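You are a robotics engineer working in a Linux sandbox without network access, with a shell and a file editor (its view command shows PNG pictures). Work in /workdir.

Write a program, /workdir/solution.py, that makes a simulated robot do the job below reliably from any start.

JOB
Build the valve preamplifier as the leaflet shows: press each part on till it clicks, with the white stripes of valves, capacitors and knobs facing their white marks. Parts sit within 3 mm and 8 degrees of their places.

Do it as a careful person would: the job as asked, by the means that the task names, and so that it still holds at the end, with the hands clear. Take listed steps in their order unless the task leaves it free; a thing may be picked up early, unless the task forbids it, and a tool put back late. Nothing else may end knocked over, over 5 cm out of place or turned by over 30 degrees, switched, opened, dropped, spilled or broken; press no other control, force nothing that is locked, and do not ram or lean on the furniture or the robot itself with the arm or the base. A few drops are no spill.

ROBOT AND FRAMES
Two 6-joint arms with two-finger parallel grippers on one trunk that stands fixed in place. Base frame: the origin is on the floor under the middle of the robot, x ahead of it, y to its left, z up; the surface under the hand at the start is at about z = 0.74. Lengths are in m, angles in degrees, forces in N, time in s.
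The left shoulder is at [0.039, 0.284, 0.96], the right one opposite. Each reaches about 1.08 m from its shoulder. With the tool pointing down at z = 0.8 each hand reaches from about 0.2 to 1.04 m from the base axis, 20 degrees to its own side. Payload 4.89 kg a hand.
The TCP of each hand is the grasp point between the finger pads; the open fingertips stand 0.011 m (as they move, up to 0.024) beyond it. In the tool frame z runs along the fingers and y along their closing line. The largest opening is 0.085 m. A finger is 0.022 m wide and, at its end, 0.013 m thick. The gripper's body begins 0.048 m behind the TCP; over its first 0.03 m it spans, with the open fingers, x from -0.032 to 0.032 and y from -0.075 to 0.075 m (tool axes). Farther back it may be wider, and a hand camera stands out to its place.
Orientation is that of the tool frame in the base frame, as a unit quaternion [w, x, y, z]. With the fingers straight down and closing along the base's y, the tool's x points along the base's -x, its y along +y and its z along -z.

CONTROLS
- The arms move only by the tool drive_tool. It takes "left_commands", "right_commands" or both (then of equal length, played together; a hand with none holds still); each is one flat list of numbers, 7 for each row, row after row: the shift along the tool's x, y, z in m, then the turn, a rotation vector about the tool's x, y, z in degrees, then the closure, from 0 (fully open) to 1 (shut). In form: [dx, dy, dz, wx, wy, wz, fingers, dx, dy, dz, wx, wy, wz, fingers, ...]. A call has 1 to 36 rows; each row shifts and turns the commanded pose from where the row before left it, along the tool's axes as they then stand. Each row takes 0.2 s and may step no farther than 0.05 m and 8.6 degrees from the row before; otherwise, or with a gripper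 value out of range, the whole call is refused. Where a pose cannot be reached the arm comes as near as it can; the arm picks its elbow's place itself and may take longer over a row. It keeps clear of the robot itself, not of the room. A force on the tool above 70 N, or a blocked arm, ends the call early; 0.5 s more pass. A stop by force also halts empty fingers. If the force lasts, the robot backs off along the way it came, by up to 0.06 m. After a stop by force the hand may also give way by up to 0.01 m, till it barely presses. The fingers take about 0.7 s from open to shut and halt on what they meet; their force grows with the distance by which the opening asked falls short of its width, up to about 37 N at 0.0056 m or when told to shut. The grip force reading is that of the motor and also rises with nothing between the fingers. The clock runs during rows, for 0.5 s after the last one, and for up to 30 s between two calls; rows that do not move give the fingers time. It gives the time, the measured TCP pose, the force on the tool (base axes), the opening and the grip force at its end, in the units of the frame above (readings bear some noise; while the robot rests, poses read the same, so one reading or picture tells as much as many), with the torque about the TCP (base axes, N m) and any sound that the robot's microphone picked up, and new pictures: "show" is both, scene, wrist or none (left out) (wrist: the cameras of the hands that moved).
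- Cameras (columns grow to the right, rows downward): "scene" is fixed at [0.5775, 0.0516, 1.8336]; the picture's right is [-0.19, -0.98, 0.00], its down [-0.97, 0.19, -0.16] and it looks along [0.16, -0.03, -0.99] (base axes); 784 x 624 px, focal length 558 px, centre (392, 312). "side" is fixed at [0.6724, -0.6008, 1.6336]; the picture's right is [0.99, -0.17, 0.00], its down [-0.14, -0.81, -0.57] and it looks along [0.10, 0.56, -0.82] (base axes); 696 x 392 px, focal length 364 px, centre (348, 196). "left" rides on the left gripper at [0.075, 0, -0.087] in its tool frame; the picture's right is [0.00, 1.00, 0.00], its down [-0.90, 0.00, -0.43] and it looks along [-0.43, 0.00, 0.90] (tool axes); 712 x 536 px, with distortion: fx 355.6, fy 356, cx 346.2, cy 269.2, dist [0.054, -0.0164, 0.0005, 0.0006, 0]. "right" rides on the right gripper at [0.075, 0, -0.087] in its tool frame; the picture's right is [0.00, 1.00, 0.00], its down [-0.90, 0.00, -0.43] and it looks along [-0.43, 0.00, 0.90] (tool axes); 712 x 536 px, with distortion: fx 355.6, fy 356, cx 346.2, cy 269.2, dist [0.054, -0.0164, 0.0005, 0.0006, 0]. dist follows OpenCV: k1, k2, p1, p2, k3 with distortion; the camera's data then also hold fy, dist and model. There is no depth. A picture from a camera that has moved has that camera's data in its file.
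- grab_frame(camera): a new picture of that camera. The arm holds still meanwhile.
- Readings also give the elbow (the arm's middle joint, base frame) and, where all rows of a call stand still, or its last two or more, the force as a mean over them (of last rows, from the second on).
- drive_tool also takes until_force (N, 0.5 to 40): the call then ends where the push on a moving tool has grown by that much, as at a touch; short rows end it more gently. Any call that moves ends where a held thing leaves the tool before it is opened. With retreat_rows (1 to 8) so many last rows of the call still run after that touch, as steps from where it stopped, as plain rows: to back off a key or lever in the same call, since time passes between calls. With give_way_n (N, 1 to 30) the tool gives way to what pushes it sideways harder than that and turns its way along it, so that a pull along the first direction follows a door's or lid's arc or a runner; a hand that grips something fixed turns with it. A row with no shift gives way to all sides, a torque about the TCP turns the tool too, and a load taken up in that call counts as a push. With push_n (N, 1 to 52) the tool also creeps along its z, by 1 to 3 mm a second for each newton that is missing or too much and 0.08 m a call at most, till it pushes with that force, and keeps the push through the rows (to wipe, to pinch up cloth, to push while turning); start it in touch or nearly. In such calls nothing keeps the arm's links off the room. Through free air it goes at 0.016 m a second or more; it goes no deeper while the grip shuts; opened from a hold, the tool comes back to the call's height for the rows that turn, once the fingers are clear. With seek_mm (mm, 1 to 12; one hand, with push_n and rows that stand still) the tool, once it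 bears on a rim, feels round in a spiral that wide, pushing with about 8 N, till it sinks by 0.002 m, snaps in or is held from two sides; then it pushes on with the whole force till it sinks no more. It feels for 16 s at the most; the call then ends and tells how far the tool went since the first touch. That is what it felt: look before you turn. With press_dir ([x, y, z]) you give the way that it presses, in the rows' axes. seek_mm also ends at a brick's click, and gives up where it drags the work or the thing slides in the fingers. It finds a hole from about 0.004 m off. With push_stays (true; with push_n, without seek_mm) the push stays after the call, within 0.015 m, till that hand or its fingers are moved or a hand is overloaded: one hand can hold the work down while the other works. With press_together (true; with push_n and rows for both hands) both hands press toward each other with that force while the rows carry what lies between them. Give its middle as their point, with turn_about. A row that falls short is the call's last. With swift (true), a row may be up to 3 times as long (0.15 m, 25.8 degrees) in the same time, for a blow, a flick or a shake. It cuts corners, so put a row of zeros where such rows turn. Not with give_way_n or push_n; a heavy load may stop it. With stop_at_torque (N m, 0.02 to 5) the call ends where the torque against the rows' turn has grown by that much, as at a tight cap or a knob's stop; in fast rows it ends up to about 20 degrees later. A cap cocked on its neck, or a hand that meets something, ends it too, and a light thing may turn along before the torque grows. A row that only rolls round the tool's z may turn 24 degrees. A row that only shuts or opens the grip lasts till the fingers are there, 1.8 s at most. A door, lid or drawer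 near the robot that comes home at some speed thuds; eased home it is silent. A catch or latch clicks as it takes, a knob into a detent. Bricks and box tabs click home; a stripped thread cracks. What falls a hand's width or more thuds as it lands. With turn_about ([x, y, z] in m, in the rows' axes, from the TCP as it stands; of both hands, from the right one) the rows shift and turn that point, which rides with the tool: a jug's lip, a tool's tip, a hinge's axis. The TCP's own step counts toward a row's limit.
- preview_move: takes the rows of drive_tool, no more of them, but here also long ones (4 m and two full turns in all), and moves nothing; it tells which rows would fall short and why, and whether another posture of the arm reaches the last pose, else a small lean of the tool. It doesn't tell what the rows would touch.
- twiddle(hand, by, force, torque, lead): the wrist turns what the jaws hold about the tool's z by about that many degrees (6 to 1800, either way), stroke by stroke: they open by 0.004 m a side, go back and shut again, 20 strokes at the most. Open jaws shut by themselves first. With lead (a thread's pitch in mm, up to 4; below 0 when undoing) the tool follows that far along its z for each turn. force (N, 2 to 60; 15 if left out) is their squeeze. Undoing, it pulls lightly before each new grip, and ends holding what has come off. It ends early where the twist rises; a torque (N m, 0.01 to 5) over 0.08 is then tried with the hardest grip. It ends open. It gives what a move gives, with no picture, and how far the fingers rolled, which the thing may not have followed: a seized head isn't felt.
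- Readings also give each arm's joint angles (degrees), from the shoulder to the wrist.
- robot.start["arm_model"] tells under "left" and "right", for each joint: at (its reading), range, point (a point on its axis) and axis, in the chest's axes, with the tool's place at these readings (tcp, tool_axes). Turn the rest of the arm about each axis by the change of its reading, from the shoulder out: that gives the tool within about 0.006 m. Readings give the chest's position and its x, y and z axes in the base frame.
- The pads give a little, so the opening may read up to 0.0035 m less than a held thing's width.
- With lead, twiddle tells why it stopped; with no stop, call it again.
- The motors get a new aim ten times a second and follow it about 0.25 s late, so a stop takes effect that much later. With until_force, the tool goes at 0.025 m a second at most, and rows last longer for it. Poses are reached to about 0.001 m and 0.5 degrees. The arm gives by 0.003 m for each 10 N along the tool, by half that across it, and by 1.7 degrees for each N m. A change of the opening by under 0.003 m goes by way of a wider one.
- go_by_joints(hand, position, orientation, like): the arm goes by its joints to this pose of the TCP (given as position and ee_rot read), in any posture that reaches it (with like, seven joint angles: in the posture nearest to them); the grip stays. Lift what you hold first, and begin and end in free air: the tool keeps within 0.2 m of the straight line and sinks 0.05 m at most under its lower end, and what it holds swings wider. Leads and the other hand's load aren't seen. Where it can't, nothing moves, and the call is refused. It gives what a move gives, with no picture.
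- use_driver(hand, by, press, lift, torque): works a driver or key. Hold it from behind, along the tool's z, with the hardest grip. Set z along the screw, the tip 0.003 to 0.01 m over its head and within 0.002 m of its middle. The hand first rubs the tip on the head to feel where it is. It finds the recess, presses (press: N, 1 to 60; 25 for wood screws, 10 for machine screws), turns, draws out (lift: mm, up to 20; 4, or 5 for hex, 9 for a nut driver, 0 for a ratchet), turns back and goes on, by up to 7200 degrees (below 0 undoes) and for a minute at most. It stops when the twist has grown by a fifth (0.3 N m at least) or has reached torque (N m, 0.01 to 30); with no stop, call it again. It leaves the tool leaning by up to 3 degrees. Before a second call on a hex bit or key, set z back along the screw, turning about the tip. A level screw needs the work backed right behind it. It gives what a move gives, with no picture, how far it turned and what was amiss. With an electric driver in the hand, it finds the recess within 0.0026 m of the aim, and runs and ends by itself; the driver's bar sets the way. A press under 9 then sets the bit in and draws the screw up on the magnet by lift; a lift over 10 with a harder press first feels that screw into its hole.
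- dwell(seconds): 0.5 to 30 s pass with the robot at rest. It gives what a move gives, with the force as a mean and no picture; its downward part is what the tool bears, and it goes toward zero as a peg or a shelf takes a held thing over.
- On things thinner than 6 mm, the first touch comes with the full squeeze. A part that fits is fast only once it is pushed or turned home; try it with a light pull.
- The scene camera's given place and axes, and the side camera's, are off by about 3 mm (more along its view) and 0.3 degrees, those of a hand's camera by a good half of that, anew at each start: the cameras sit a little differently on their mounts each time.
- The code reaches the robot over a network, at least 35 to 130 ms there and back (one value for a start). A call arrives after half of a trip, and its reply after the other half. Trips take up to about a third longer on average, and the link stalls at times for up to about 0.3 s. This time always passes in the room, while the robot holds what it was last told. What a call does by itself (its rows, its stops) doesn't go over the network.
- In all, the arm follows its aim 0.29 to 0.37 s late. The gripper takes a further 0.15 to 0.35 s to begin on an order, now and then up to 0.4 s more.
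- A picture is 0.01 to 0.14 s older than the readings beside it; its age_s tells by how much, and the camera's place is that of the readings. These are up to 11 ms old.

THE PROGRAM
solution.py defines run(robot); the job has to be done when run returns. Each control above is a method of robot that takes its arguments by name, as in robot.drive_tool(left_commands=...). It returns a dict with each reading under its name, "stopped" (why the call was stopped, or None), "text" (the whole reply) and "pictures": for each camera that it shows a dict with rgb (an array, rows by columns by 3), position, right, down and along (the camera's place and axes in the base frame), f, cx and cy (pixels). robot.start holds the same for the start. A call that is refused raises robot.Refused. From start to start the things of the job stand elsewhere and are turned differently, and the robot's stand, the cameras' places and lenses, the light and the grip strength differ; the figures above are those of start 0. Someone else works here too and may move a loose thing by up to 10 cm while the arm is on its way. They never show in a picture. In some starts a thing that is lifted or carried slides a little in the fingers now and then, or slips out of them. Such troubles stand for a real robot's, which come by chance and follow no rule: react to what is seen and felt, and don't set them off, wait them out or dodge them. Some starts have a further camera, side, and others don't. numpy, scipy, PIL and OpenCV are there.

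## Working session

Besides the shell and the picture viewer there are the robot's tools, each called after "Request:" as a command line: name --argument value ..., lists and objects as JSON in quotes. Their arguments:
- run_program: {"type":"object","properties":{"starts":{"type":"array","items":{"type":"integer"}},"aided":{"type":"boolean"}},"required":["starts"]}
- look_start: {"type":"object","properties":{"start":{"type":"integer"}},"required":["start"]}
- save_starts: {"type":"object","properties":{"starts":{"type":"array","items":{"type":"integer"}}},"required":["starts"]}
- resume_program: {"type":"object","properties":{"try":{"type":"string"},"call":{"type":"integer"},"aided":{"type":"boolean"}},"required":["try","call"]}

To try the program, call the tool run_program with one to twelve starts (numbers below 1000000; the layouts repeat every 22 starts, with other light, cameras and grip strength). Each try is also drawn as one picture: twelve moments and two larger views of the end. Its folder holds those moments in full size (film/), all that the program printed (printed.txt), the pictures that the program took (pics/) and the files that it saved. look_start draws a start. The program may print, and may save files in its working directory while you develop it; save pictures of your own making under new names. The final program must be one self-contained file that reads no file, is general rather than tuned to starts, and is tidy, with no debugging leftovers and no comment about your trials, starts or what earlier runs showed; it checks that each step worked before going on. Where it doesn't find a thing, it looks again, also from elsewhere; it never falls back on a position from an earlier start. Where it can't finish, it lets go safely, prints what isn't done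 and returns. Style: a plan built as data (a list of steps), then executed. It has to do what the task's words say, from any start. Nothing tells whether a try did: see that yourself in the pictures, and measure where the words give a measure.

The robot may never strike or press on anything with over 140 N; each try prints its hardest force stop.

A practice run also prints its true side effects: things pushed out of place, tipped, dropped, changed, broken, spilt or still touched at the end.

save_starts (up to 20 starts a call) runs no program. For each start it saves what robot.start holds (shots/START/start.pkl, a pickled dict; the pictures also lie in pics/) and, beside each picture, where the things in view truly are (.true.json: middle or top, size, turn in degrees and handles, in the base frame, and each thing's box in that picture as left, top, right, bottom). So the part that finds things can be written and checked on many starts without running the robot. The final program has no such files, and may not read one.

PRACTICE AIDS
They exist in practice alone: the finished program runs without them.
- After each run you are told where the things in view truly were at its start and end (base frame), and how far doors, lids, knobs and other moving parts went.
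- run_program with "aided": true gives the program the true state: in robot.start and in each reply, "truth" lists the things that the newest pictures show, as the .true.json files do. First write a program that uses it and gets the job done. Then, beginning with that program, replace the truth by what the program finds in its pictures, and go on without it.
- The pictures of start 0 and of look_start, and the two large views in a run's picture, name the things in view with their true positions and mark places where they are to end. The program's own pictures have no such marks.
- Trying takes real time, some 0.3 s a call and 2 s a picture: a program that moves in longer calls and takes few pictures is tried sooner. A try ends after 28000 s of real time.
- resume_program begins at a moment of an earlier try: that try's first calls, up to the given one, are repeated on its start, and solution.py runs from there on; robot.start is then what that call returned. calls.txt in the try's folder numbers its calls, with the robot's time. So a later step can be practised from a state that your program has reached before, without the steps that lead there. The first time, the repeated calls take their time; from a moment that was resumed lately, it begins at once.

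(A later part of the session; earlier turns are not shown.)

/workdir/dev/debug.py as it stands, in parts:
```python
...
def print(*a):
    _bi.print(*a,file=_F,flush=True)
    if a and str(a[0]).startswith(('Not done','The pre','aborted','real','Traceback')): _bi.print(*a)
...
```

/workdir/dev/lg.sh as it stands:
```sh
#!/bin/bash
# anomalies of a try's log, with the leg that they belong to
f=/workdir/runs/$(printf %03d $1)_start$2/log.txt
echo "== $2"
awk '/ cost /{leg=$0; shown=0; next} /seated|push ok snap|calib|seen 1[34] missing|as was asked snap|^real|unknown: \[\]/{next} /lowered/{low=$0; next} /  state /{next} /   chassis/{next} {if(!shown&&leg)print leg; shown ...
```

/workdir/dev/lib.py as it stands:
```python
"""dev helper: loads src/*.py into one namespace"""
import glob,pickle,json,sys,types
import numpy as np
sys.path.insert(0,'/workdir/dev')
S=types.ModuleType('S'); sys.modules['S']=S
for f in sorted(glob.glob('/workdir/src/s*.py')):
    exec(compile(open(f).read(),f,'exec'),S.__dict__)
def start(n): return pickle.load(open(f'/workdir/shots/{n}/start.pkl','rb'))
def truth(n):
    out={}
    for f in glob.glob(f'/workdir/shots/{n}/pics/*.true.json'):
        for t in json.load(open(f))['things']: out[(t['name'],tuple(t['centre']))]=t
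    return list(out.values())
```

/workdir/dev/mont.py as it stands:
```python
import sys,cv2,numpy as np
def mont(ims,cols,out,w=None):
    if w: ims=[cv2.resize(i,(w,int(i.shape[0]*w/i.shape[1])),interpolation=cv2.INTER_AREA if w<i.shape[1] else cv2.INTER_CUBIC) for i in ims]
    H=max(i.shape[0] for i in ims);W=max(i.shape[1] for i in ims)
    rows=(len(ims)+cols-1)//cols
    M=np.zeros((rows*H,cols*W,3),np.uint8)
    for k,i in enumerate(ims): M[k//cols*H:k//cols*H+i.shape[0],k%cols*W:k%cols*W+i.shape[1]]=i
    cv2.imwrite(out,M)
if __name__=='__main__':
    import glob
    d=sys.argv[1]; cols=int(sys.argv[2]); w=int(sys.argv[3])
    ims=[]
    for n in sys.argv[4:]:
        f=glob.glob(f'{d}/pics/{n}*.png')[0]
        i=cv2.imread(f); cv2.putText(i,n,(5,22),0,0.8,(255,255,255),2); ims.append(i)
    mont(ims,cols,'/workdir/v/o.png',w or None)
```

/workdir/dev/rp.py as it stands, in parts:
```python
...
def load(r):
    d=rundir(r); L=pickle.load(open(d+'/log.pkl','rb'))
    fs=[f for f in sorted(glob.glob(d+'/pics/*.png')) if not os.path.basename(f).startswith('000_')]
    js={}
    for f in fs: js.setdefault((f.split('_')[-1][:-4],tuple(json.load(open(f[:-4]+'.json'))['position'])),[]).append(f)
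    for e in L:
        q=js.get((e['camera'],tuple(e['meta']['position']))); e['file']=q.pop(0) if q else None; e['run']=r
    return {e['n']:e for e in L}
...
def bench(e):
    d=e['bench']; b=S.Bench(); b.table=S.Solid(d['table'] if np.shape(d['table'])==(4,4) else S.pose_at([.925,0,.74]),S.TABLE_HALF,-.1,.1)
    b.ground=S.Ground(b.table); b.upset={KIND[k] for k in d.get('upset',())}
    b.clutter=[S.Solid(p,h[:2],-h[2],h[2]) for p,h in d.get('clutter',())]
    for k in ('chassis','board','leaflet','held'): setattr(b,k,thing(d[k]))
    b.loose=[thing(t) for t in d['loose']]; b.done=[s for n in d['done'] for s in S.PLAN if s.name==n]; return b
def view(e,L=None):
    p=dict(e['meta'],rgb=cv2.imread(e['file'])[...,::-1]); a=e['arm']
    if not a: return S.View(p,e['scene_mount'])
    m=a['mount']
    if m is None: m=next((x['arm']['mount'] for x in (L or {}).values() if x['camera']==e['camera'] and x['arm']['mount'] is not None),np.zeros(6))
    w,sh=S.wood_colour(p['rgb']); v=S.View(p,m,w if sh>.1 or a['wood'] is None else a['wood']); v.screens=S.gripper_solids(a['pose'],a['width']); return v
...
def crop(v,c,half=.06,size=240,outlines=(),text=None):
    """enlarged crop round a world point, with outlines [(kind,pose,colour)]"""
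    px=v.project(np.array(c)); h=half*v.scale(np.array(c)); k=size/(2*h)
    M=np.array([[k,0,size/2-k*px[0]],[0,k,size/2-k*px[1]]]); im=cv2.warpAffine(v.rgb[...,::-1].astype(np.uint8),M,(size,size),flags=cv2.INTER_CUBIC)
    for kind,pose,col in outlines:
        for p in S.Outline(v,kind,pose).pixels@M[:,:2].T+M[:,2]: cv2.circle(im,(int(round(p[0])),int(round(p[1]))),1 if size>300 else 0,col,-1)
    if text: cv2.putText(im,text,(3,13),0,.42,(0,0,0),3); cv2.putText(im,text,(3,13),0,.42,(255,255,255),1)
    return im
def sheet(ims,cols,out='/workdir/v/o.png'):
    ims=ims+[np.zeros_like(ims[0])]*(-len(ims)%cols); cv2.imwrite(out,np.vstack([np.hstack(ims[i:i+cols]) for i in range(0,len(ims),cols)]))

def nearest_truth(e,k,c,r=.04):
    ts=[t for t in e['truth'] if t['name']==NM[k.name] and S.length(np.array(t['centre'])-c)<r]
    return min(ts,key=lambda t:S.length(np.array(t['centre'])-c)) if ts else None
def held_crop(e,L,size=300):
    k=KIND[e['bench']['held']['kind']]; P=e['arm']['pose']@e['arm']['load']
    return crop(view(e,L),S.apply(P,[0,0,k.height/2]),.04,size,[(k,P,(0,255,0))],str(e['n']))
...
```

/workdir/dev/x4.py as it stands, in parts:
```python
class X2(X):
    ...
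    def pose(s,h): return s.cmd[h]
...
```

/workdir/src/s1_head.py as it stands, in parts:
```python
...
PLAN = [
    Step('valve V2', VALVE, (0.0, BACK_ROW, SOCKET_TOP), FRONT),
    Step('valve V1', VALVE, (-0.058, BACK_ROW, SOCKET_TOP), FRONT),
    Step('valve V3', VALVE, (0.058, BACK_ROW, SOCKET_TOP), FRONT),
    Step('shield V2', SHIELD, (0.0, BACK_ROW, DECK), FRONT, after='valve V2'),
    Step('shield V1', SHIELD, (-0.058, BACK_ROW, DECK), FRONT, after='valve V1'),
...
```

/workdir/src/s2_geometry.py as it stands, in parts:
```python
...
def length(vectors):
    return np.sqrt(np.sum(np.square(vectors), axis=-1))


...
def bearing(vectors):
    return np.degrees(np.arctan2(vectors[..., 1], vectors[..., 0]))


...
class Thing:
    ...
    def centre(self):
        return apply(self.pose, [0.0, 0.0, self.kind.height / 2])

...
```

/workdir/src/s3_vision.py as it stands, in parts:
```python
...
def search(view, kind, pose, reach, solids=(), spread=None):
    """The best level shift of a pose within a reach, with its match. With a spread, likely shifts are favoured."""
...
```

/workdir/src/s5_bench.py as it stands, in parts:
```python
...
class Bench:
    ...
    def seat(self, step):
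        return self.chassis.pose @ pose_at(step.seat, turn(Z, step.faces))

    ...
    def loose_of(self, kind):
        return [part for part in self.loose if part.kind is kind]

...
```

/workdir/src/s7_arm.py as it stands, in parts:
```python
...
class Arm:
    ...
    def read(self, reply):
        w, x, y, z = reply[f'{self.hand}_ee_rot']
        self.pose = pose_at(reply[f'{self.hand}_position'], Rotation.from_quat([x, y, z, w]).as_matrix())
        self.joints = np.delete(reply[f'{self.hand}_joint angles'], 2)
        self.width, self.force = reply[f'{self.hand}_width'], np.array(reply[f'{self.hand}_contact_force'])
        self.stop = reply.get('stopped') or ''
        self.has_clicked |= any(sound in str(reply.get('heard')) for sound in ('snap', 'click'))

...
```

View /workdir/v/o.png

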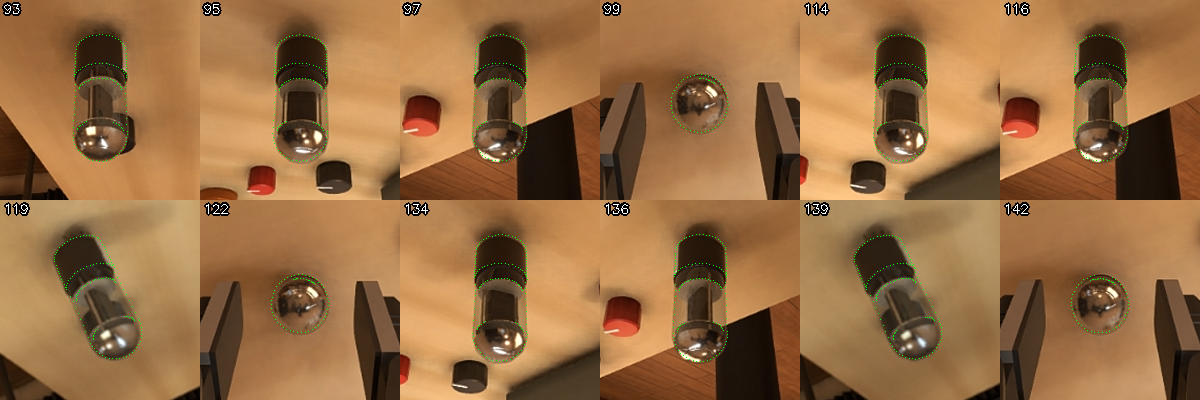

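```bash
cd /workdir; grep -n -A14 "left capacitor" runs/013_start98/log.txt | cut -c1-220 | head -60; for s in runs/01[23]_start*; do echo $s; grep -B1 -A6 "push" $s/log.txt | grep -v "push ok snap" | grep "push" | cut -c1-170 | head -12; done 2>/dev/null | head -120
```

```text
39:186   513 left capacitor: capacitor[0.645, 0.32, 0.753]L left tilt 75 h 27 w 26 to [0.704, 0.354, 0.756] cost 8.5
40-198   554    lowered 1.2 err[0.0, -0.0, 1.0] yaw175 tilt0/0
41:200   557 left capacitor: capacitor[0.703, 0.353, 0.777] left tilt 30 h 33 w 26 seat cost 0.4
42:202   563 left capacitor: capacitor[0.702, 0.352, 0.777] left tilt 30 h 33 w 26 seat cost 0.5
43-215   592    lowered 10.6 err[-0.0, -0.0, -0.0] yaw-1 tilt0/0
44-216   609     l push   F [-1.7, -3.3, 8.7] w 0.0267  [-0.0051, 0.0019, -0.0001]
45-220   614    lowered 10.6 notruth
46-221   623     l push ok  F [-1.9, 0.1, 3.4] w 0.0267  [-0.001, 0.0027, -0.0013]
47-222   640     l push   F [-6.0, 4.2, 9.1] w 0.0267  [-0.002, -0.0003, 0.0001]
48-225   653     l push ok  F [-3.9, 0.6, 3.0] w 0.027  [-0.0012, 0.0002, -0.0021]
49-228   673     l push   F [-2.4, 6.4, 10.1] w 0.0268  [-0.0022, -0.0009, -0.0002]
50-230   676    pull True [-1.   6.5  4.5]
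51-230   676    seated [-0.6, 1.3, 5.6]
52-232   680 right capacitor: capacitor[0.763, 0.411, 0.753]L left tilt 90 h 21 w 26 to [0.701, -0.175, 0.753]L cost 16.0
53-244   717    lowered 0.3 err[-1.0, 1.0, 0.0] yaw-86 tilt90/90
54-246   720 right capacitor: capacitor[0.682, -0.165, 0.753]L left tilt 60 h 34 w 26 to [0.704, 0.354, 0.756] cost 6.0
55-257   746    lowered 1.4 err[0.0, 0.0, 2.0] yaw25 tilt0/0
56-259   750 right capacitor: capacitor[0.704, 0.353, 0.777] left tilt 0 h 35 w 26 seat cost 0.1
--
81:Not done: left capacitor
82-real 1539 in robot calls 1046 pictures 65
runs/012_start57
runs/012_start70
118   315     r push   F [-0.7, 2.1, 8.2] w 0.0281  [0.0045, 0.0039, 0.0001]
123   337     r push   F [-1.7, -0.9, 7.4] w 0.0281  [-0.0031, 0.0042, 0.0]
128   359     r push   F [-0.1, -0.6, 7.8] w 0.0281  [0.0041, -0.0048, -0.0013]
134   382     r push   F [-3.9, 4.7, 6.0] w 0.0281  [0.0073, -0.0025, -0.0016]
244   657     l push ok  F [0.9, -0.4, -1.1] w 0.0379  [-0.0035, 0.0007, -0.0034]
runs/012_start71
 74   238     r push   F [0.8, 9.7, 5.3] w 0.0278  [0.0026, -0.0018, -0.0039]
runs/012_start72
runs/012_start75
179   496     l push   F [-11.2, -1.9, 6.4] w 0.0427  [0.0012, -0.0005, -0.0014]
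184   519     l push   F [5.9, 12.6, 7.4] w 0.0427  [-0.0037, -0.0021, -0.0019]
192   536     l push ok  F [-0.6, 0.2, -0.1] w 0.0427  [0.001, -0.004, -0.0166]
193   546     l push ok  F [0.2, 0.8, 0.9] w 0.0427  [0.0002, 0.0005, -0.013]
196   555     l push ok  F [0.0, 0.3, 1.1] w 0.0428  [-0.0003, 0.0003, 0.0]
199   566     l push ok  F [1.5, -2.4, 0.7] w 0.0426  [0.0013, -0.0006, -0.0064]
runs/012_start78
 73   225     r push ok  F [0.3, -2.2, 0.0] w 0.0285  [-0.001, 0.0043, -0.006]
runs/012_start80
runs/012_start81
255   738     r push   F [0.8, -2.6, 8.1] w 0.0269  [-0.0055, -0.0007, -0.0005]
261   761     r push   F [2.5, -1.4, 8.4] w 0.0263  [-0.0069, -0.0012, -0.0004]
267   784     r push   F [1.8, 5.2, 7.9] w 0.0263  [0.0034, -0.0045, -0.0003]
271   805     r push   F [3.3, 0.5, 7.1] w 0.0263  [0.0011, -0.0053, -0.0003]
runs/012_start83
runs/012_start84
runs/012_start86
runs/012_start87
runs/013_start101
runs/013_start104
runs/013_start107
runs/013_start88
318   807     r push ok  F [-0.7, -0.5, 1.6] w 0.0264  [0.0008, -0.0021, -0.0036]
runs/013_start89
315   850     r push   F [3.3, -0.5, 8.7] w 0.0262  [-0.0021, -0.0056, -0.0001]
321   874     r push   F [-1.5, -2.7, 6.4] w 0.0262  [-0.0046, 0.0033, 0.0]
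328   898     r push   F [5.5, -5.5, 7.3] w 0.0267  [-0.0034, -0.0004, -0.0014]
333   920     r push   F [2.8, -1.8, 8.0] w 0.0266  [-0.0006, -0.0055, -0.0004]
338   942     r push   F [2.5, 2.1, 8.2] w 0.0266  [0.0059, -0.0086, -0.0003]
345   966     r push   F [-2.5, -2.8, 6.4] w 0.0266  [-0.0047, 0.0025, 0.0]
runs/013_start90
runs/013_start91
251   636     l push   F [-0.4, -2.5, 7.1] w 0.0265  [-0.0051, 0.0029, 0.0]
256   658     l push   F [2.6, -0.8, 7.5] w 0.0265  [-0.0024, -0.0051, 0.0]
runs/013_start92
runs/013_start95
runs/013_start96
runs/013_start98
216   609     l push   F [-1.7, -3.3, 8.7] w 0.0267  [-0.0051, 0.0019, -0.0001]
221   623     l push ok  F [-1.9, 0.1, 3.4] w 0.0267  [-0.001, 0.0027, -0.0013]
222   640     l push   F [-6.0, 4.2, 9.1] w 0.0267  [-0.002, -0.0003, 0.0001]
225   653     l push ok  F [-3.9, 0.6, 3.0] w 0.027  [-0.0012, 0.0002, -0.0021]
228   673     l push   F [-2.4, 6.4, 10.1] w 0.0268  [-0.0022, -0.0009, -0.0002]
runs/013_start99
1044  2692     l push ok  F [-0.2, 0.2, 1.2] w 0.027  [0.0013, -0.0016, -0.0093]
```

```bash
cd /workdir; python3 - <<'E'
import glob,re,collections
R=collections.defaultdict(list)
for f in sorted(glob.glob('runs/01[23]_start*/log.txt')):
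    leg=None; lines=open(f).read().split('\n')
    for i,l in enumerate(lines):
        if ' cost ' in l: leg=l; first=True
        m=re.search(r'lowered (\S+) (.*)',l)
        if m and leg and ' seat ' in leg and first:
            first=False
            k=re.search(r': ([a-z ]+)\[',leg).group(1)
            nx=lines[i+1]
            R[k].append((float(m.group(1)),m.group(2),re.sub(r'\s+',' ',nx)[8:].replace(' push','').replace('a snap','snap')[:100],f.split('/')[1][9:],re.search(r'(left|right) tilt \d+ h \d+',leg).group(0)))
for k in R:
    h=[x[0] for x in R[k]]
    print(k,len(h),sorted(round(x) for x in h))
for x in R['capacitor']: print(x)
E
```

```text
valve 72 [4, 4, 4, 4, 4, 4, 4, 4, 4, 4, 4, 4, 4, 5, 5, 5, 5, 5, 5, 5, 5, 5, 5, 5, 5, 5, 5, 6, 6, 6, 6, 7, 8, 9, 9, 9, 9, 10, 10, 10, 10, 10, 10, 10, 10, 10, 10, 10, 10, 10, 10, 10, 10, 10, 10, 10, 11, 11, 11, 11, 11, 11, 11, 11, 11, 12, 12, 12, 14, 15, 16, 17]
shield 71 [-1, -1, -1, -1, -1, -1, -1, -1, -1, -1, -1, -1, -1, -1, -1, -1, -1, -1, -1, -1, -1, -1, -1, -1, -1, -1, -1, -1, -1, -1, -1, -1, -1, -1, -1, -1, -1, -1, -1, -1, -1, -1, -1, -1, -1, -1, -1, -1, -1, 3, 7, 12, 12, 12, 12, 12, 13, 13, 13, 13, 13, 13, 13, 13, 13, 13, 15, 17, 19, 19, 19]
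green transformer 24 [5, 6, 7, 8, 8, 9, 9, 9, 9, 9, 9, 9, 9, 10, 10, 10, 10, 10, 10, 10, 11, 11, 12, 12]
yellow transformer 22 [5, 5, 6, 6, 8, 9, 9, 9, 9, 9, 10, 10, 10, 10, 10, 10, 11, 11, 11, 12, 13, 16]
capacitor 48 [4, 4, 4, 5, 5, 5, 5, 6, 6, 8, 8, 8, 8, 9, 9, 9, 9, 9, 9, 9, 9, 9, 10, 10, 10, 10, 10, 10, 10, 10, 10, 10, 10, 10, 10, 10, 11, 11, 11, 11, 11, 11, 11, 11, 12, 13, 13, 15]
red knob 46 [-1, -1, -1, -1, -1, -1, -1, -1, -1, -1, -1, -1, -1, -1, -1, 0, 9, 10, 10, 10, 10, 10, 10, 10, 10, 10, 10, 10, 10, 11, 11, 11, 11, 11, 11, 11, 11, 11, 11, 12, 12, 12, 13, 18, 18, 18]
black knob 46 [-1, -1, -1, -1, -1, -1, -1, -1, -1, -1, -1, -1, -1, -1, -1, -1, -1, -1, 0, 0, 4, 10, 10, 10, 10, 10, 10, 10, 10, 10, 10, 10, 10, 10, 11, 11, 11, 11, 11, 12, 12, 12, 12, 12, 12, 17]
(8.4, 'err[-0.0, 0.0, -0.0] yaw-1 tilt0/0', 'l ok snap F [0.1, -0.8, 0.9] w 0.0268 [0.0, 0.0008, -0.0093]', '57', 'left tilt 30 h 33')
(9.7, 'err[1.0, 0.0, -0.0] yaw0 tilt0/0', 'l ok snap F [-0.7, -0.5, 1.2] w 0.0269 [0.0001, -0.0004, -0.0059]', '70', 'left tilt 0 h 35')
(5.2, 'err[-1.0, 0.0, -0.0] yaw0 tilt0/0', 'r ok snap F [-1.5, -0.1, 0.6] w 0.0271 [-0.0004, 0.0001, -0.0047]', '70', 'right tilt 15 h 34')
(5.0, 'err[-0.0, 0.0, 0.0] yaw0 tilt0/0', 'r ok snap F [-0.4, 0.9, 1.4] w 0.0267 [-0.001, -0.0004, -0.0046]', '71', 'right tilt 0 h 35')
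(9.0, 'err[0.0, 0.0, 0.0] yaw0 tilt0/0', 'l ok snap F [-0.8, -0.8, 2.0] w 0.0268 [-0.0002, 0.0002, -0.0064]', '71', 'left tilt 15 h 34')
(13.0, 'err[1.0, 0.0, 3.0] yaw3 tilt0/0', 'l ok snap F [-1.4, 0.0, 1.4] w 0.0264 [0.0016, -0.001, -0.0108]', '72', 'left tilt 0 h 35')
(14.7, 'err[-1.0, -2.0, 4.0] yaw1 tilt0/4', 'r ok snap F [0.0, 1.9, 1.9] w 0.0261 [-0.0019, -0.0044, -0.0106]', '72', 'right tilt 60 h 34')
(8.7, 'err[-0.0, -1.0, -0.0] yaw-1 tilt0/1', 'r ok snap F [-0.4, -1.1, 1.3] w 0.0268 [-0.0005, -0.0002, -0.0056]', '75', 'right tilt 0 h 35')
(10.2, 'err[-0.0, -2.0, 0.0] yaw0 tilt0/0', 'r ok snap F [-0.9, -0.1, 1.6] w 0.0266 [-0.0005, -0.0005, -0.0057]', '75', 'right tilt 30 h 33')
(5.4, 'err[-1.0, -0.0, 0.0] yaw-0 tilt0/1', 'l ok snap F [0.1, 0.4, 1.1] w 0.0268 [-0.0007, 0.0003, -0.0052]', '78', 'left tilt 0 h 35')
(10.7, 'err[-0.0, 0.0, 0.0] yaw-1 tilt0/0', 'r ok snap F [1.8, -0.4, 1.3] w 0.0269 [0.0013, 0.0005, -0.0119]', '78', 'right tilt 60 h 34')
(8.3, 'err[2.0, -0.0, 0.0] yaw-1 tilt0/0', 'l ok snap F [0.2, -0.1, 1.0] w 0.0269 [0.0001, 0.0003, -0.0059]', '80', 'left tilt 0 h 35')
(10.3, 'err[-1.0, 0.0, 0.0] yaw-0 tilt0/0', 'l ok snap F [0.3, -0.1, 2.6] w 0.027 [-0.0011, 0.0021, -0.0109]', '80', 'left tilt 15 h 34')
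(4.8, 'err[-0.0, 0.0, 0.0] yaw0 tilt0/0', 'l ok snap F [0.5, 1.4, 1.0] w 0.0268 [-0.0008, 0.0002, -0.0049]', '81', 'left tilt 0 h 35')
(11.4, 'err[-0.0, 0.0, 1.0] yaw-13 tilt0/1', 'r F [0.8, -2.6, 8.1] w 0.0269 [-0.0055, -0.0007, -0.0005]', '81', 'right tilt 60 h 33')
(10.2, 'err[0.0, 0.0, 1.0] yaw1 tilt0/0', 'r ok snap F [-1.1, 0.5, 0.8] w 0.0268 [0.0, 0.0001, -0.0071]', '81', 'right tilt 60 h 34')
(8.8, 'err[-0.0, -1.0, -0.0] yaw-1 tilt0/0', 'l ok snap F [1.4, 0.1, 1.8] w 0.0269 [-0.0001, 0.0, -0.0061]', '83', 'left tilt 45 h 32')
(10.4, 'err[0.0, 1.0, -0.0] yaw-1 tilt0/1', 'l ok snap F [0.5, -1.1, 1.8] w 0.0268 [-0.0022, 0.0014, -0.011]', '83', 'left tilt 0 h 35')
(13.1, 'err[-1.0, 0.0, 2.0] yaw3 tilt0/0', 'l ok snap F [1.7, -1.2, 2.3] w 0.0264 [-0.0006, -0.0017, -0.0109]', '84', 'left tilt 15 h 34')
(10.7, 'err[0.0, 0.0, 1.0] yaw3 tilt0/0', 'r ok snap F [0.6, -0.2, 1.4] w 0.0265 [-0.0012, 0.0011, -0.0111]', '84', 'right tilt 60 h 34')
(8.9, 'err[1.0, 0.0, -0.0] yaw-0 tilt0/0', 'l ok snap F [-0.1, -0.2, 1.2] w 0.0268 [0.0, 0.0001, -0.0056]', '86', 'left tilt 0 h 35')
(8.6, 'err[1.0, -1.0, -0.0] yaw-1 tilt0/1', 'l ok snap F [0.6, 0.2, 0.6] w 0.0265 [-0.0002, -0.0002, -0.0058]', '86', 'left tilt 15 h 34')
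(10.5, 'err[1.0, -1.0, -0.0] yaw-0 tilt0/0', 'l ok snap F [0.9, 1.0, 2.0] w 0.0267 [-0.0008, -0.0022, -0.011]', '87', 'left tilt 0 h 35')
(10.6, 'err[-0.0, -0.0, 0.0] yaw0 tilt0/0', 'l ok snap F [1.9, 0.2, 1.1] w 0.0266 [-0.0014, -0.0025, -0.011]', '87', 'left tilt 15 h 34')
(9.6, 'err[-1.0, 1.0, -0.0] yaw0 tilt0/0', 'l ok snap F [-0.1, -0.2, 1.6] w 0.0268 [-0.0002, 0.0006, -0.0098]', '101', 'left tilt 30 h 33')
(4.0, 'err[-1.0, 0.0, 1.0] yaw0 tilt0/0', 'l ok snap F [0.6, 0.7, 0.0] w 0.0267 [0.0002, 0.0001, -0.0043]', '104', 'left tilt 15 h 34')
(9.9, 'err[0.0, -0.0, 0.0] yaw0 tilt0/1', 'r ok snap F [0.5, 0.1, 1.5] w 0.027 [0.0003, -0.0004, -0.0066]', '104', 'right tilt 60 h 33')
(10.3, 'err[-1.0, -0.0, -0.0] yaw-1 tilt0/0', 'r ok snap F [0.5, -1.3, 0.6] w 0.0269 [0.0017, -0.0004, -0.0109]', '107', 'right tilt 0 h 35')
(4.4, 'err[-1.0, -0.0, -0.0] yaw-1 tilt0/1', 'r ok snap F [-0.6, -1.0, 0.0] w 0.0269 [-0.0005, -0.0002, -0.0051]', '107', 'right tilt 0 h 35')
(9.7, 'err[2.0, -0.0, 2.0] yaw2 tilt1/1', 'l ok snap F [-0.4, 0.8, 1.0] w 0.0265 [-0.0004, -0.0028, -0.006]', '88', 'left tilt 0 h 35')
(9.4, 'err[0.0, 0.0, 0.0] yaw7 tilt0/0', 'r ok F [-0.7, -0.5, 1.6] w 0.0264 [0.0008, -0.0021, -0.0036]', '88', 'right tilt 15 h 34')
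(10.6, 'err[-0.0, 0.0, -1.0] yaw0 tilt0/0', 'l ok snap F [0.1, 0.7, 0.5] w 0.0271 [-0.0003, -0.0018, -0.0109]', '89', 'left tilt 0 h 35')
(11.1, 'err[0.0, -0.0, -0.0] yaw-163 tilt0/0', 'r F [3.3, -0.5, 8.7] w 0.0262 [-0.0021, -0.0056, -0.0001]', '89', 'right tilt 60 h 34')
(5.7, 'err[0.0, 0.0, -0.0] yaw1 tilt0/1', ' l ok snap F [-0.1, 0.4, 1.3] w 0.0268 [0.0002, -0.0005, -0.0053]', '89', 'left tilt 0 h 35')
(10.3, 'err[1.0, -1.0, -1.0] yaw-1 tilt0/0', 'l ok snap F [0.0, -0.6, 0.8] w 0.027 [0.0003, -0.0037, -0.011]', '90', 'left tilt 15 h 34')
(10.4, 'err[0.0, -1.0, -0.0] yaw-2 tilt0/0', 'l ok snap F [1.1, 0.2, 0.8] w 0.0263 [-0.0005, -0.0028, -0.011]', '90', 'left tilt 0 h 35')
(8.6, 'err[1.0, -1.0, -1.0] yaw1 tilt0/0', 'l ok snap F [-0.5, -0.5, -0.6] w 0.0268 [-0.0001, -0.0004, -0.0069]', '91', 'left tilt 60 h 34')
(10.5, 'err[1.0, 0.0, 0.0] yaw-12 tilt0/0', 'l F [-0.4, -2.5, 7.1] w 0.0265 [-0.0051, 0.0029, 0.0]', '91', 'left tilt 15 h 34')
(10.4, 'err[-0.0, -0.0, -0.0] yaw1 tilt0/0', 'l ok snap F [-1.0, 0.2, 1.9] w 0.0268 [0.001, -0.0016, -0.011]', '92', 'left tilt 0 h 35')
(8.6, 'err[0.0, 0.0, -0.0] yaw-0 tilt0/1', 'r ok snap F [-0.5, -0.5, 1.1] w 0.027 [0.0002, 0.0005, -0.0061]', '92', 'right tilt 15 h 34')
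(11.6, 'err[-0.0, -0.0, 2.0] yaw8 tilt0/1', 'l ok snap F [0.5, 0.4, 2.6] w 0.0268 [0.0011, 0.0005, -0.0131]', '95', 'left tilt 60 h 34')
(8.3, 'err[-2.0, -0.0, -0.0] yaw-0 tilt0/1', 'l ok snap F [-0.2, 1.0, 1.8] w 0.0266 [0.0, -0.0001, -0.0059]', '95', 'left tilt 15 h 34')
(8.5, 'err[-0.0, -0.0, 0.0] yaw-1 tilt0/0', 'r ok snap F [0.3, -0.7, 0.1] w 0.0267 [-0.0003, -0.0002, -0.0063]', '96', 'right tilt 0 h 35')
(8.6, 'err[-0.0, -0.0, 0.0] yaw-0 tilt0/1', 'r ok snap F [0.6, 0.3, 0.5] w 0.0268 [0.0, 0.0, -0.0092]', '96', 'right tilt 0 h 35')
(10.6, 'err[-0.0, -0.0, -0.0] yaw-1 tilt0/0', 'l F [-1.7, -3.3, 8.7] w 0.0267 [-0.0051, 0.0019, -0.0001]', '98', 'left tilt 30 h 33')
(5.6, 'err[-0.0, -0.0, -0.0] yaw-2 tilt0/0', 'l ok snap F [-1.8, 0.1, -0.5] w 0.0264 [-0.0018, -0.0006, -0.0057]', '98', 'left tilt 0 h 35')
(11.2, 'err[-1.0, 1.0, -1.0] yaw4 tilt0/1', '5 l ok snap F [-0.7, -0.1, 1.2] w 0.0266 [0.0005, -0.0005, -0.0093]', '99', 'left tilt 0 h 35')
(4.5, 'err[-0.0, 0.0, -0.0] yaw-0 tilt1/1', '4 r ok snap F [-0.1, -0.5, 2.0] w 0.0268 [0.0004, -0.0002, -0.0046]', '99', 'right tilt 0 h 35')
```

```bash
cd /workdir; dev/dv <<'E'
from rp import *
L=load((13,98))
for n,e in L.items():
    if 196<n<262 and e['camera']!='scene':
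        b=bench(e)
        t=[t for t in e['truth'] if 'chassis' in t['name'] or 'amp' in t['name']]
        print(n,e['by'][1],(b.chassis.pose[:3,3]).round(4),round(float(S.bearing(b.chassis.pose[:3,0])),2),[(x['centre'],x['yaw']) for x in t],[(x['centre'],x['yaw'],x['tilt']) for x in e['truth'] if x['name']=='capacitor'])
e=L[[n for n in L if n<215][-1]]; v=view(e,L); b=bench(e)
print(b.seat(S.PLAN[8]))
sheet([crop(v,b.seat(S.PLAN[8])[:3,3],.05,400,[(S.CAPACITOR,b.seat(S.PLAN[8]),(0,255,0))]),held_crop(e,L,400),crop(view(L[[n for n in L if n>232 and L[n]['camera']!='scene'][-1]],L),b.seat(S.PLAN[8])[:3,3],.08,400)],3)
E
sed -n 205,232p runs/013_start98/calls.txt | cut -c1-200
```

```text
202 pick [0.8413 0.0827 0.74  ] 178.71 [([0.842, 0.084, 0.774], 179.0)] [([0.703, 0.354, 0.771], 51.0, 0), ([0.768, 0.415, 0.754], -58.0, 90)]
204 pick [0.8413 0.0827 0.74  ] 178.71 [([0.842, 0.084, 0.774], 179.0)] [([0.703, 0.354, 0.771], 51.0, 0), ([0.768, 0.415, 0.754], -58.0, 90)]
212 deliver [0.8413 0.0827 0.74  ] 178.71 [([0.842, 0.084, 0.774], 179.0), ([1.146, 0.157, 0.873], -86.0)] [([0.929, 0.085, 0.926], 180.0, 0), ([0.768, 0.415, 0.754], -58.0, 90)]
234 pick [0.8413 0.0827 0.74  ] 178.71 [([0.842, 0.084, 0.774], 179.0)] [([0.929, 0.086, 0.83], 179.0, 4), ([0.768, 0.415, 0.754], -58.0, 90)]
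241 deliver [0.8413 0.0827 0.74  ] 178.71 [([0.842, 0.084, 0.774], 179.0)] [([0.929, 0.086, 0.83], 179.0, 4), ([0.687, -0.169, 0.857], -124.0, 90)]
248 pick [0.8413 0.0827 0.74  ] 178.71 [([0.842, 0.084, 0.774], 179.0)] [([0.929, 0.086, 0.83], 179.0, 4), ([0.685, -0.173, 0.753], 60.0, 90)]
254 deliver [0.8413 0.0827 0.74  ] 178.71 [([0.842, 0.084, 0.774], 179.0)] [([0.929, 0.086, 0.83], 179.0, 4), ([0.706, 0.354, 0.871], -131.0, 0)]
261 pick [0.8413 0.0827 0.74  ] 178.71 [([0.842, 0.084, 0.774], 179.0)] [([0.929, 0.086, 0.83], 179.0, 4), ([0.704, 0.355, 0.771], -131.0, 0)]
[[ 0.02253286 -0.9997461   0.          0.92937319]
 [ 0.9997461   0.02253286  0.          0.08461136]
 [ 0.          0.          1.          0.8085    ]
 [ 0.          0.          0.          1.        ]]
205 573.5 s drive_tool
206 574.5 s drive_tool
207 575.5 s drive_tool
208 576.5 s drive_tool
209 577.9 s drive_tool
210 579.7 s drive_tool
211 584.5 s drive_tool
212 584.6 s grab_frame
213 589.2 s drive_tool
214 590.2 s drive_tool
215 591.5 s drive_tool
216 608.9 s drive_tool
217 610.3 s drive_tool
218 611.9 s drive_tool
219 612.9 s drive_tool
220 614.1 s drive_tool
221 623.1 s drive_tool
222 640.5 s drive_tool
223 642.9 s drive_tool
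224 644.3 s drive_tool
225 653.1 s drive_tool
226 654.4 s drive_tool
227 655.8 s drive_tool
228 673.2 s drive_tool
229 674.6 s drive_tool
230 676.1 s drive_tool
231 677.9 s drive_tool
232 679.7 s drive_tool
```

View /workdir/v/o.png

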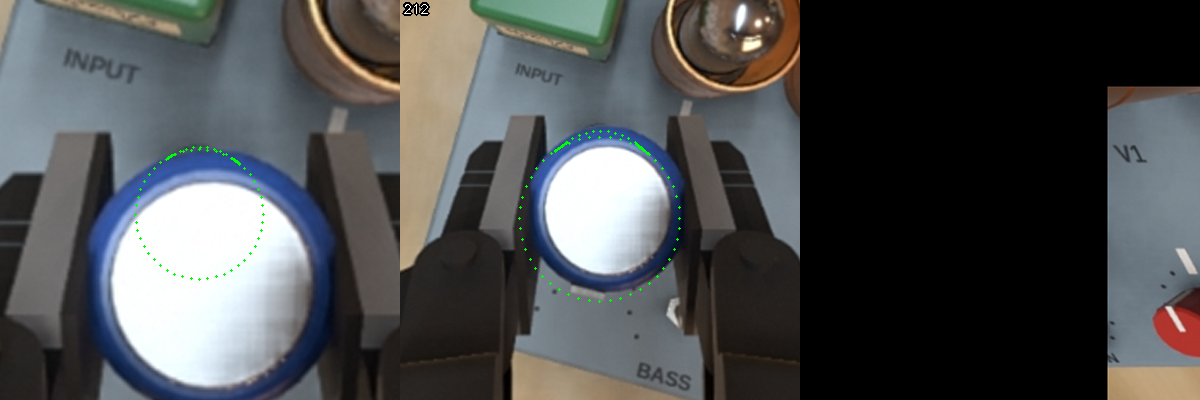

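```bash
cd /workdir; for s in runs/01[23]_start*; do grep -H -B3 -A6 "left the fingers\|stopped on its way" $s/log.txt | grep "cost\|left the\|state\|seen\|stopped\|thud" | sed 's/runs.//; s/.log.txt//; s/  */ /g' | cut -c1-200; done | head -90
```

```text
012_start75-110 300 shield V1: shield[0.748, -0.453, 0.774] right tilt 0 h 62 w 44 seat cost 0.0
012_start75-117 316 r thud F [-0.6, 0.3, 0.0] w 0.043
012_start75-118 317 r the held thing left the tool F [-0.2, -1.2, -1.3] w 0.0001
012_start75:Setback: the right arm was stopped on its way
012_start75-118 317 state [('r', [0.746, -0.45, 0.912], [-14.0, 31.0, 84.0, 115.0, 90.0, 1.0], 0.0001)]
012_start75-121 322 seen +shield[0.748, -0.451, 0.774]
012_start75-123 328 shield V1: shield[0.748, -0.452, 0.774] right tilt 0 h 62 w 44 seat cost 0.0
012_start75-134 358 shield V3: shield[0.967, -0.513, 0.774] right tilt 15 h 62 w 44 seat cost 0.1
012_start75:Setback: the shield has left the fingers
012_start75-140 372 state [('r', [0.965, -0.513, 0.902], [-14.0, 57.0, 45.0, 117.0, 90.0, 1.0], 0.0342)]
012_start75-141 373 r the held thing left the tool F [0.7, -1.1, -1.9] w 0.0
012_start75-143 377 seen +shield[0.957, -0.543, 0.774]
012_start75-145 385 shield V3: shield[0.964, -0.542, 0.762]L right tilt 45 h 71 w 44 seat cost 3.0
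012_start75-150 404 r the held thing left the tool F [0.9, 0.5, 0.3] w 0.0
012_start75:Setback: the shield has left the fingers
012_start75-150 404 state [('r', [0.966, -0.507, 0.872], [-3.0, 77.0, 14.0, 93.0, 135.0, 88.0], 0.0)]
012_start75-153 410 seen +shield[0.936, -0.536, 0.774]
012_start75-155 417 shield V3: shield[0.955, -0.534, 0.762]L right tilt 45 h 60 w 44 to [0.678, 0.385, 0.74] cost 5.6
012_start75-167 447 shield V3: shield[0.678, 0.386, 0.774] left tilt 30 h 73 w 44 seat cost 0.7
012_start84- 49 167 valve V2: yellow transformer[1.018, -0.157, 0.78] right tilt 30 h 43 w 45 to [0.733, -0.495, 0.751] cost 3.2
012_start84- 55 188 r the held thing left the tool F [0.3, 1.3, -0.3] w 0.0
012_start84:Setback: the yellow transformer has left the fingers
012_start84- 55 188 state [('r', [1.013, -0.158, 0.895], [7.0, 66.0, 36.0, 132.0, 88.0, -3.0], 0.0)]
012_start84- 58 194 seen +yellow transformer[0.991, -0.148, 0.78]
012_start84- 60 203 valve V2: valve[1.04, -0.076, 0.786] right tilt 45 h 48 w 30 to [0.733, -0.485, 0.751] cost 4.6
012_start84- 77 262 valve V2: valve[0.675, -0.104, 0.786] right tilt 15 h 50 w 30 seat cost 0.6
012_start84-137 416 shield V2: shield[0.825, -0.433, 0.774] right tilt 15 h 62 w 44 seat cost 0.2
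012_start84:Setback: the shield has left the fingers
012_start84-143 432 state [('r', [0.823, -0.435, 0.903], [-11.0, 36.0, 83.0, 134.0, 91.0, 4.0], 0.0327)]
012_start84-144 433 r the held thing left the tool F [-0.5, -1.0, -0.8] w 0.0
012_start84-146 437 seen +shield[0.744, -0.385, 0.774]
012_start84-148 444 shield V2: shield[0.94, -0.411, 0.774] right tilt 15 h 62 w 44 seat cost 0.2
013_start101-176 534 transformer OUTPUT: yellow transformer[1.008, 0.155, 0.78] left tilt 30 h 43 w 45 to [0.688, 0.355, 0.751] cost 3.5
013_start101-188 568 transformer OUTPUT: yellow transformer[0.688, 0.355, 0.78] left tilt 0 h 45 w 37 seat cost 0.2
013_start101:Setback: the yellow transformer has left the fingers
013_start101-193 583 state [('l', [0.687, 0.356, 0.895], [-6.0, 26.0, 96.0, 122.0, 90.0, 83.0], 0.0001)]
013_start101-194 584 l the held thing left the tool thud F [0.3, 0.1, -1.5] w 0.0001
013_start101-224 652 state []
013_start101-224 652 left capacitor: capacitor[0.673, 0.253, 0.753]L left tilt 45 h 38 w 26 to [0.703, 0.154, 0.756] cost 6.4
013_start88-242 616 transformer OUTPUT: yellow transformer[1.017, 0.274, 0.78] left tilt 30 h 43 w 45 to [0.683, 0.375, 0.751] cost 3.9
013_start88-249 635 l the held thing left the tool thud F [0.1, 0.2, -0.1] w 0.0
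013_start88:Setback: the left arm was stopped on its way
013_start88-249 635 state [('l', [0.678, 0.378, 0.893], [-17.0, 20.0, 119.0, 160.0, 68.0, -44.0], 0.0)]
013_start88-252 640 seen +yellow transformer[0.72, 0.428, 0.78]
013_start88-256 653 transformer OUTPUT: yellow transformer[0.721, 0.439, 0.763]L left tilt 45 h 57 w 37 seat cost 3.0
013_start99-899 2320 valve V3: valve[0.702, -0.434, 0.786] right tilt 30 h 29 w 30 to [0.703, -0.435, 0.751] cost 3.7
013_start99:Setback: the left arm was stopped on its way
013_start99-919 2374 state [('l', [0.706, -0.323, 0.878], [35.0, 65.0, 43.0, 139.0, 66.0, -70.0], 0.0849)]
013_start99-922 2382 valve V3: valve[0.703, -0.435, 0.786] right tilt 30 h 29 w 30 to [0.703, -0.435, 0.751] cost 3.8
013_start99-942 2435 valve V3: valve[0.702, -0.433, 0.786] right tilt 0 h 50 w 30 seat cost 0.4
```

```bash
cd /workdir; W=190 dev/lg.sh 13 101 50; dev/dv <<'E'
from rp import *
L=load((13,101)); ims=[]
for n,e in L.items():
    if e['by'][1]=='pick' :
        b=bench(e); v=view(e,L)
        ps=[p for p in b.loose_of(S.CAPACITOR) if p.centre[0]>.98]
        if ps and S.length(ps[0].centre[:2]-e['arm']['pose'][:2,3])<.04:
            p=ps[0]; t=nearest_truth(e,S.CAPACITOR,p.centre); print(n,p.centre,p.pose[:3,2],t and (t['centre'],t['yaw']),S.bearing(p.pose[:3,2]))
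            ims.append(crop(v,p.centre,.07,400,[(S.CAPACITOR,p.pose,(0,255,0))],str(n)))
e=[e for e in L.values() if e['camera']=='scene'][0]
ims.append(crop(view(e),[.95,0,.76],.25,400))
sheet(ims,len(ims))
E
```

```text
== 101
 45 131 prepared; unknown: [('capacitor[1.03, -0.023, 0.753]L', True, False)]
 45 131 valve V2: capacitor[1.03, -0.023, 0.753]L right tilt 81 h 23 w 42 to [0.667, -0.48, 0.753]L cost 20.5
Setback: did not close on the capacitor
 58 197 valve V2: capacitor[1.029, -0.024, 0.753]L right tilt 81 h 23 w 42 to [0.667, -0.48, 0.753]L cost 20.6
Setback: did not close on the capacitor
188 568 transformer OUTPUT: yellow transformer[0.688, 0.355, 0.78] left tilt 0 h 45 w 37 seat cost 0.2
186 565 lowered -0.2 err[-1.0, 0.0, 0.0] yaw180 tilt0/0
Setback: the yellow transformer has left the fingers
194 584 l the held thing left the tool thud F [0.3, 0.1, -1.5] w 0.0001
Setback: no yellow transformer is to be found
239 699 left capacitor: capacitor[0.703, 0.154, 0.777] left tilt 30 h 33 w 26 seat cost 0.6
250 735 lowered 9.6 err[-1.0, 1.0, -0.0] yaw0 tilt0/0
Setback: no grip brings a capacitor to its seat
aborted by the logger
47 [ 1.02956649 -0.02338948  0.7532    ] [ 1.78099587e-01 -9.84012468e-01 -2.22044605e-16] ([1.03, -0.018, 0.754], -170.0) -79.74091434678911
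61 [ 1.02938717 -0.02430739  0.7532    ] [ 1.71180414e-01 -9.85239700e-01 -2.22044605e-16] ([1.03, -0.018, 0.753], -170.0) -80.14354210692927
```

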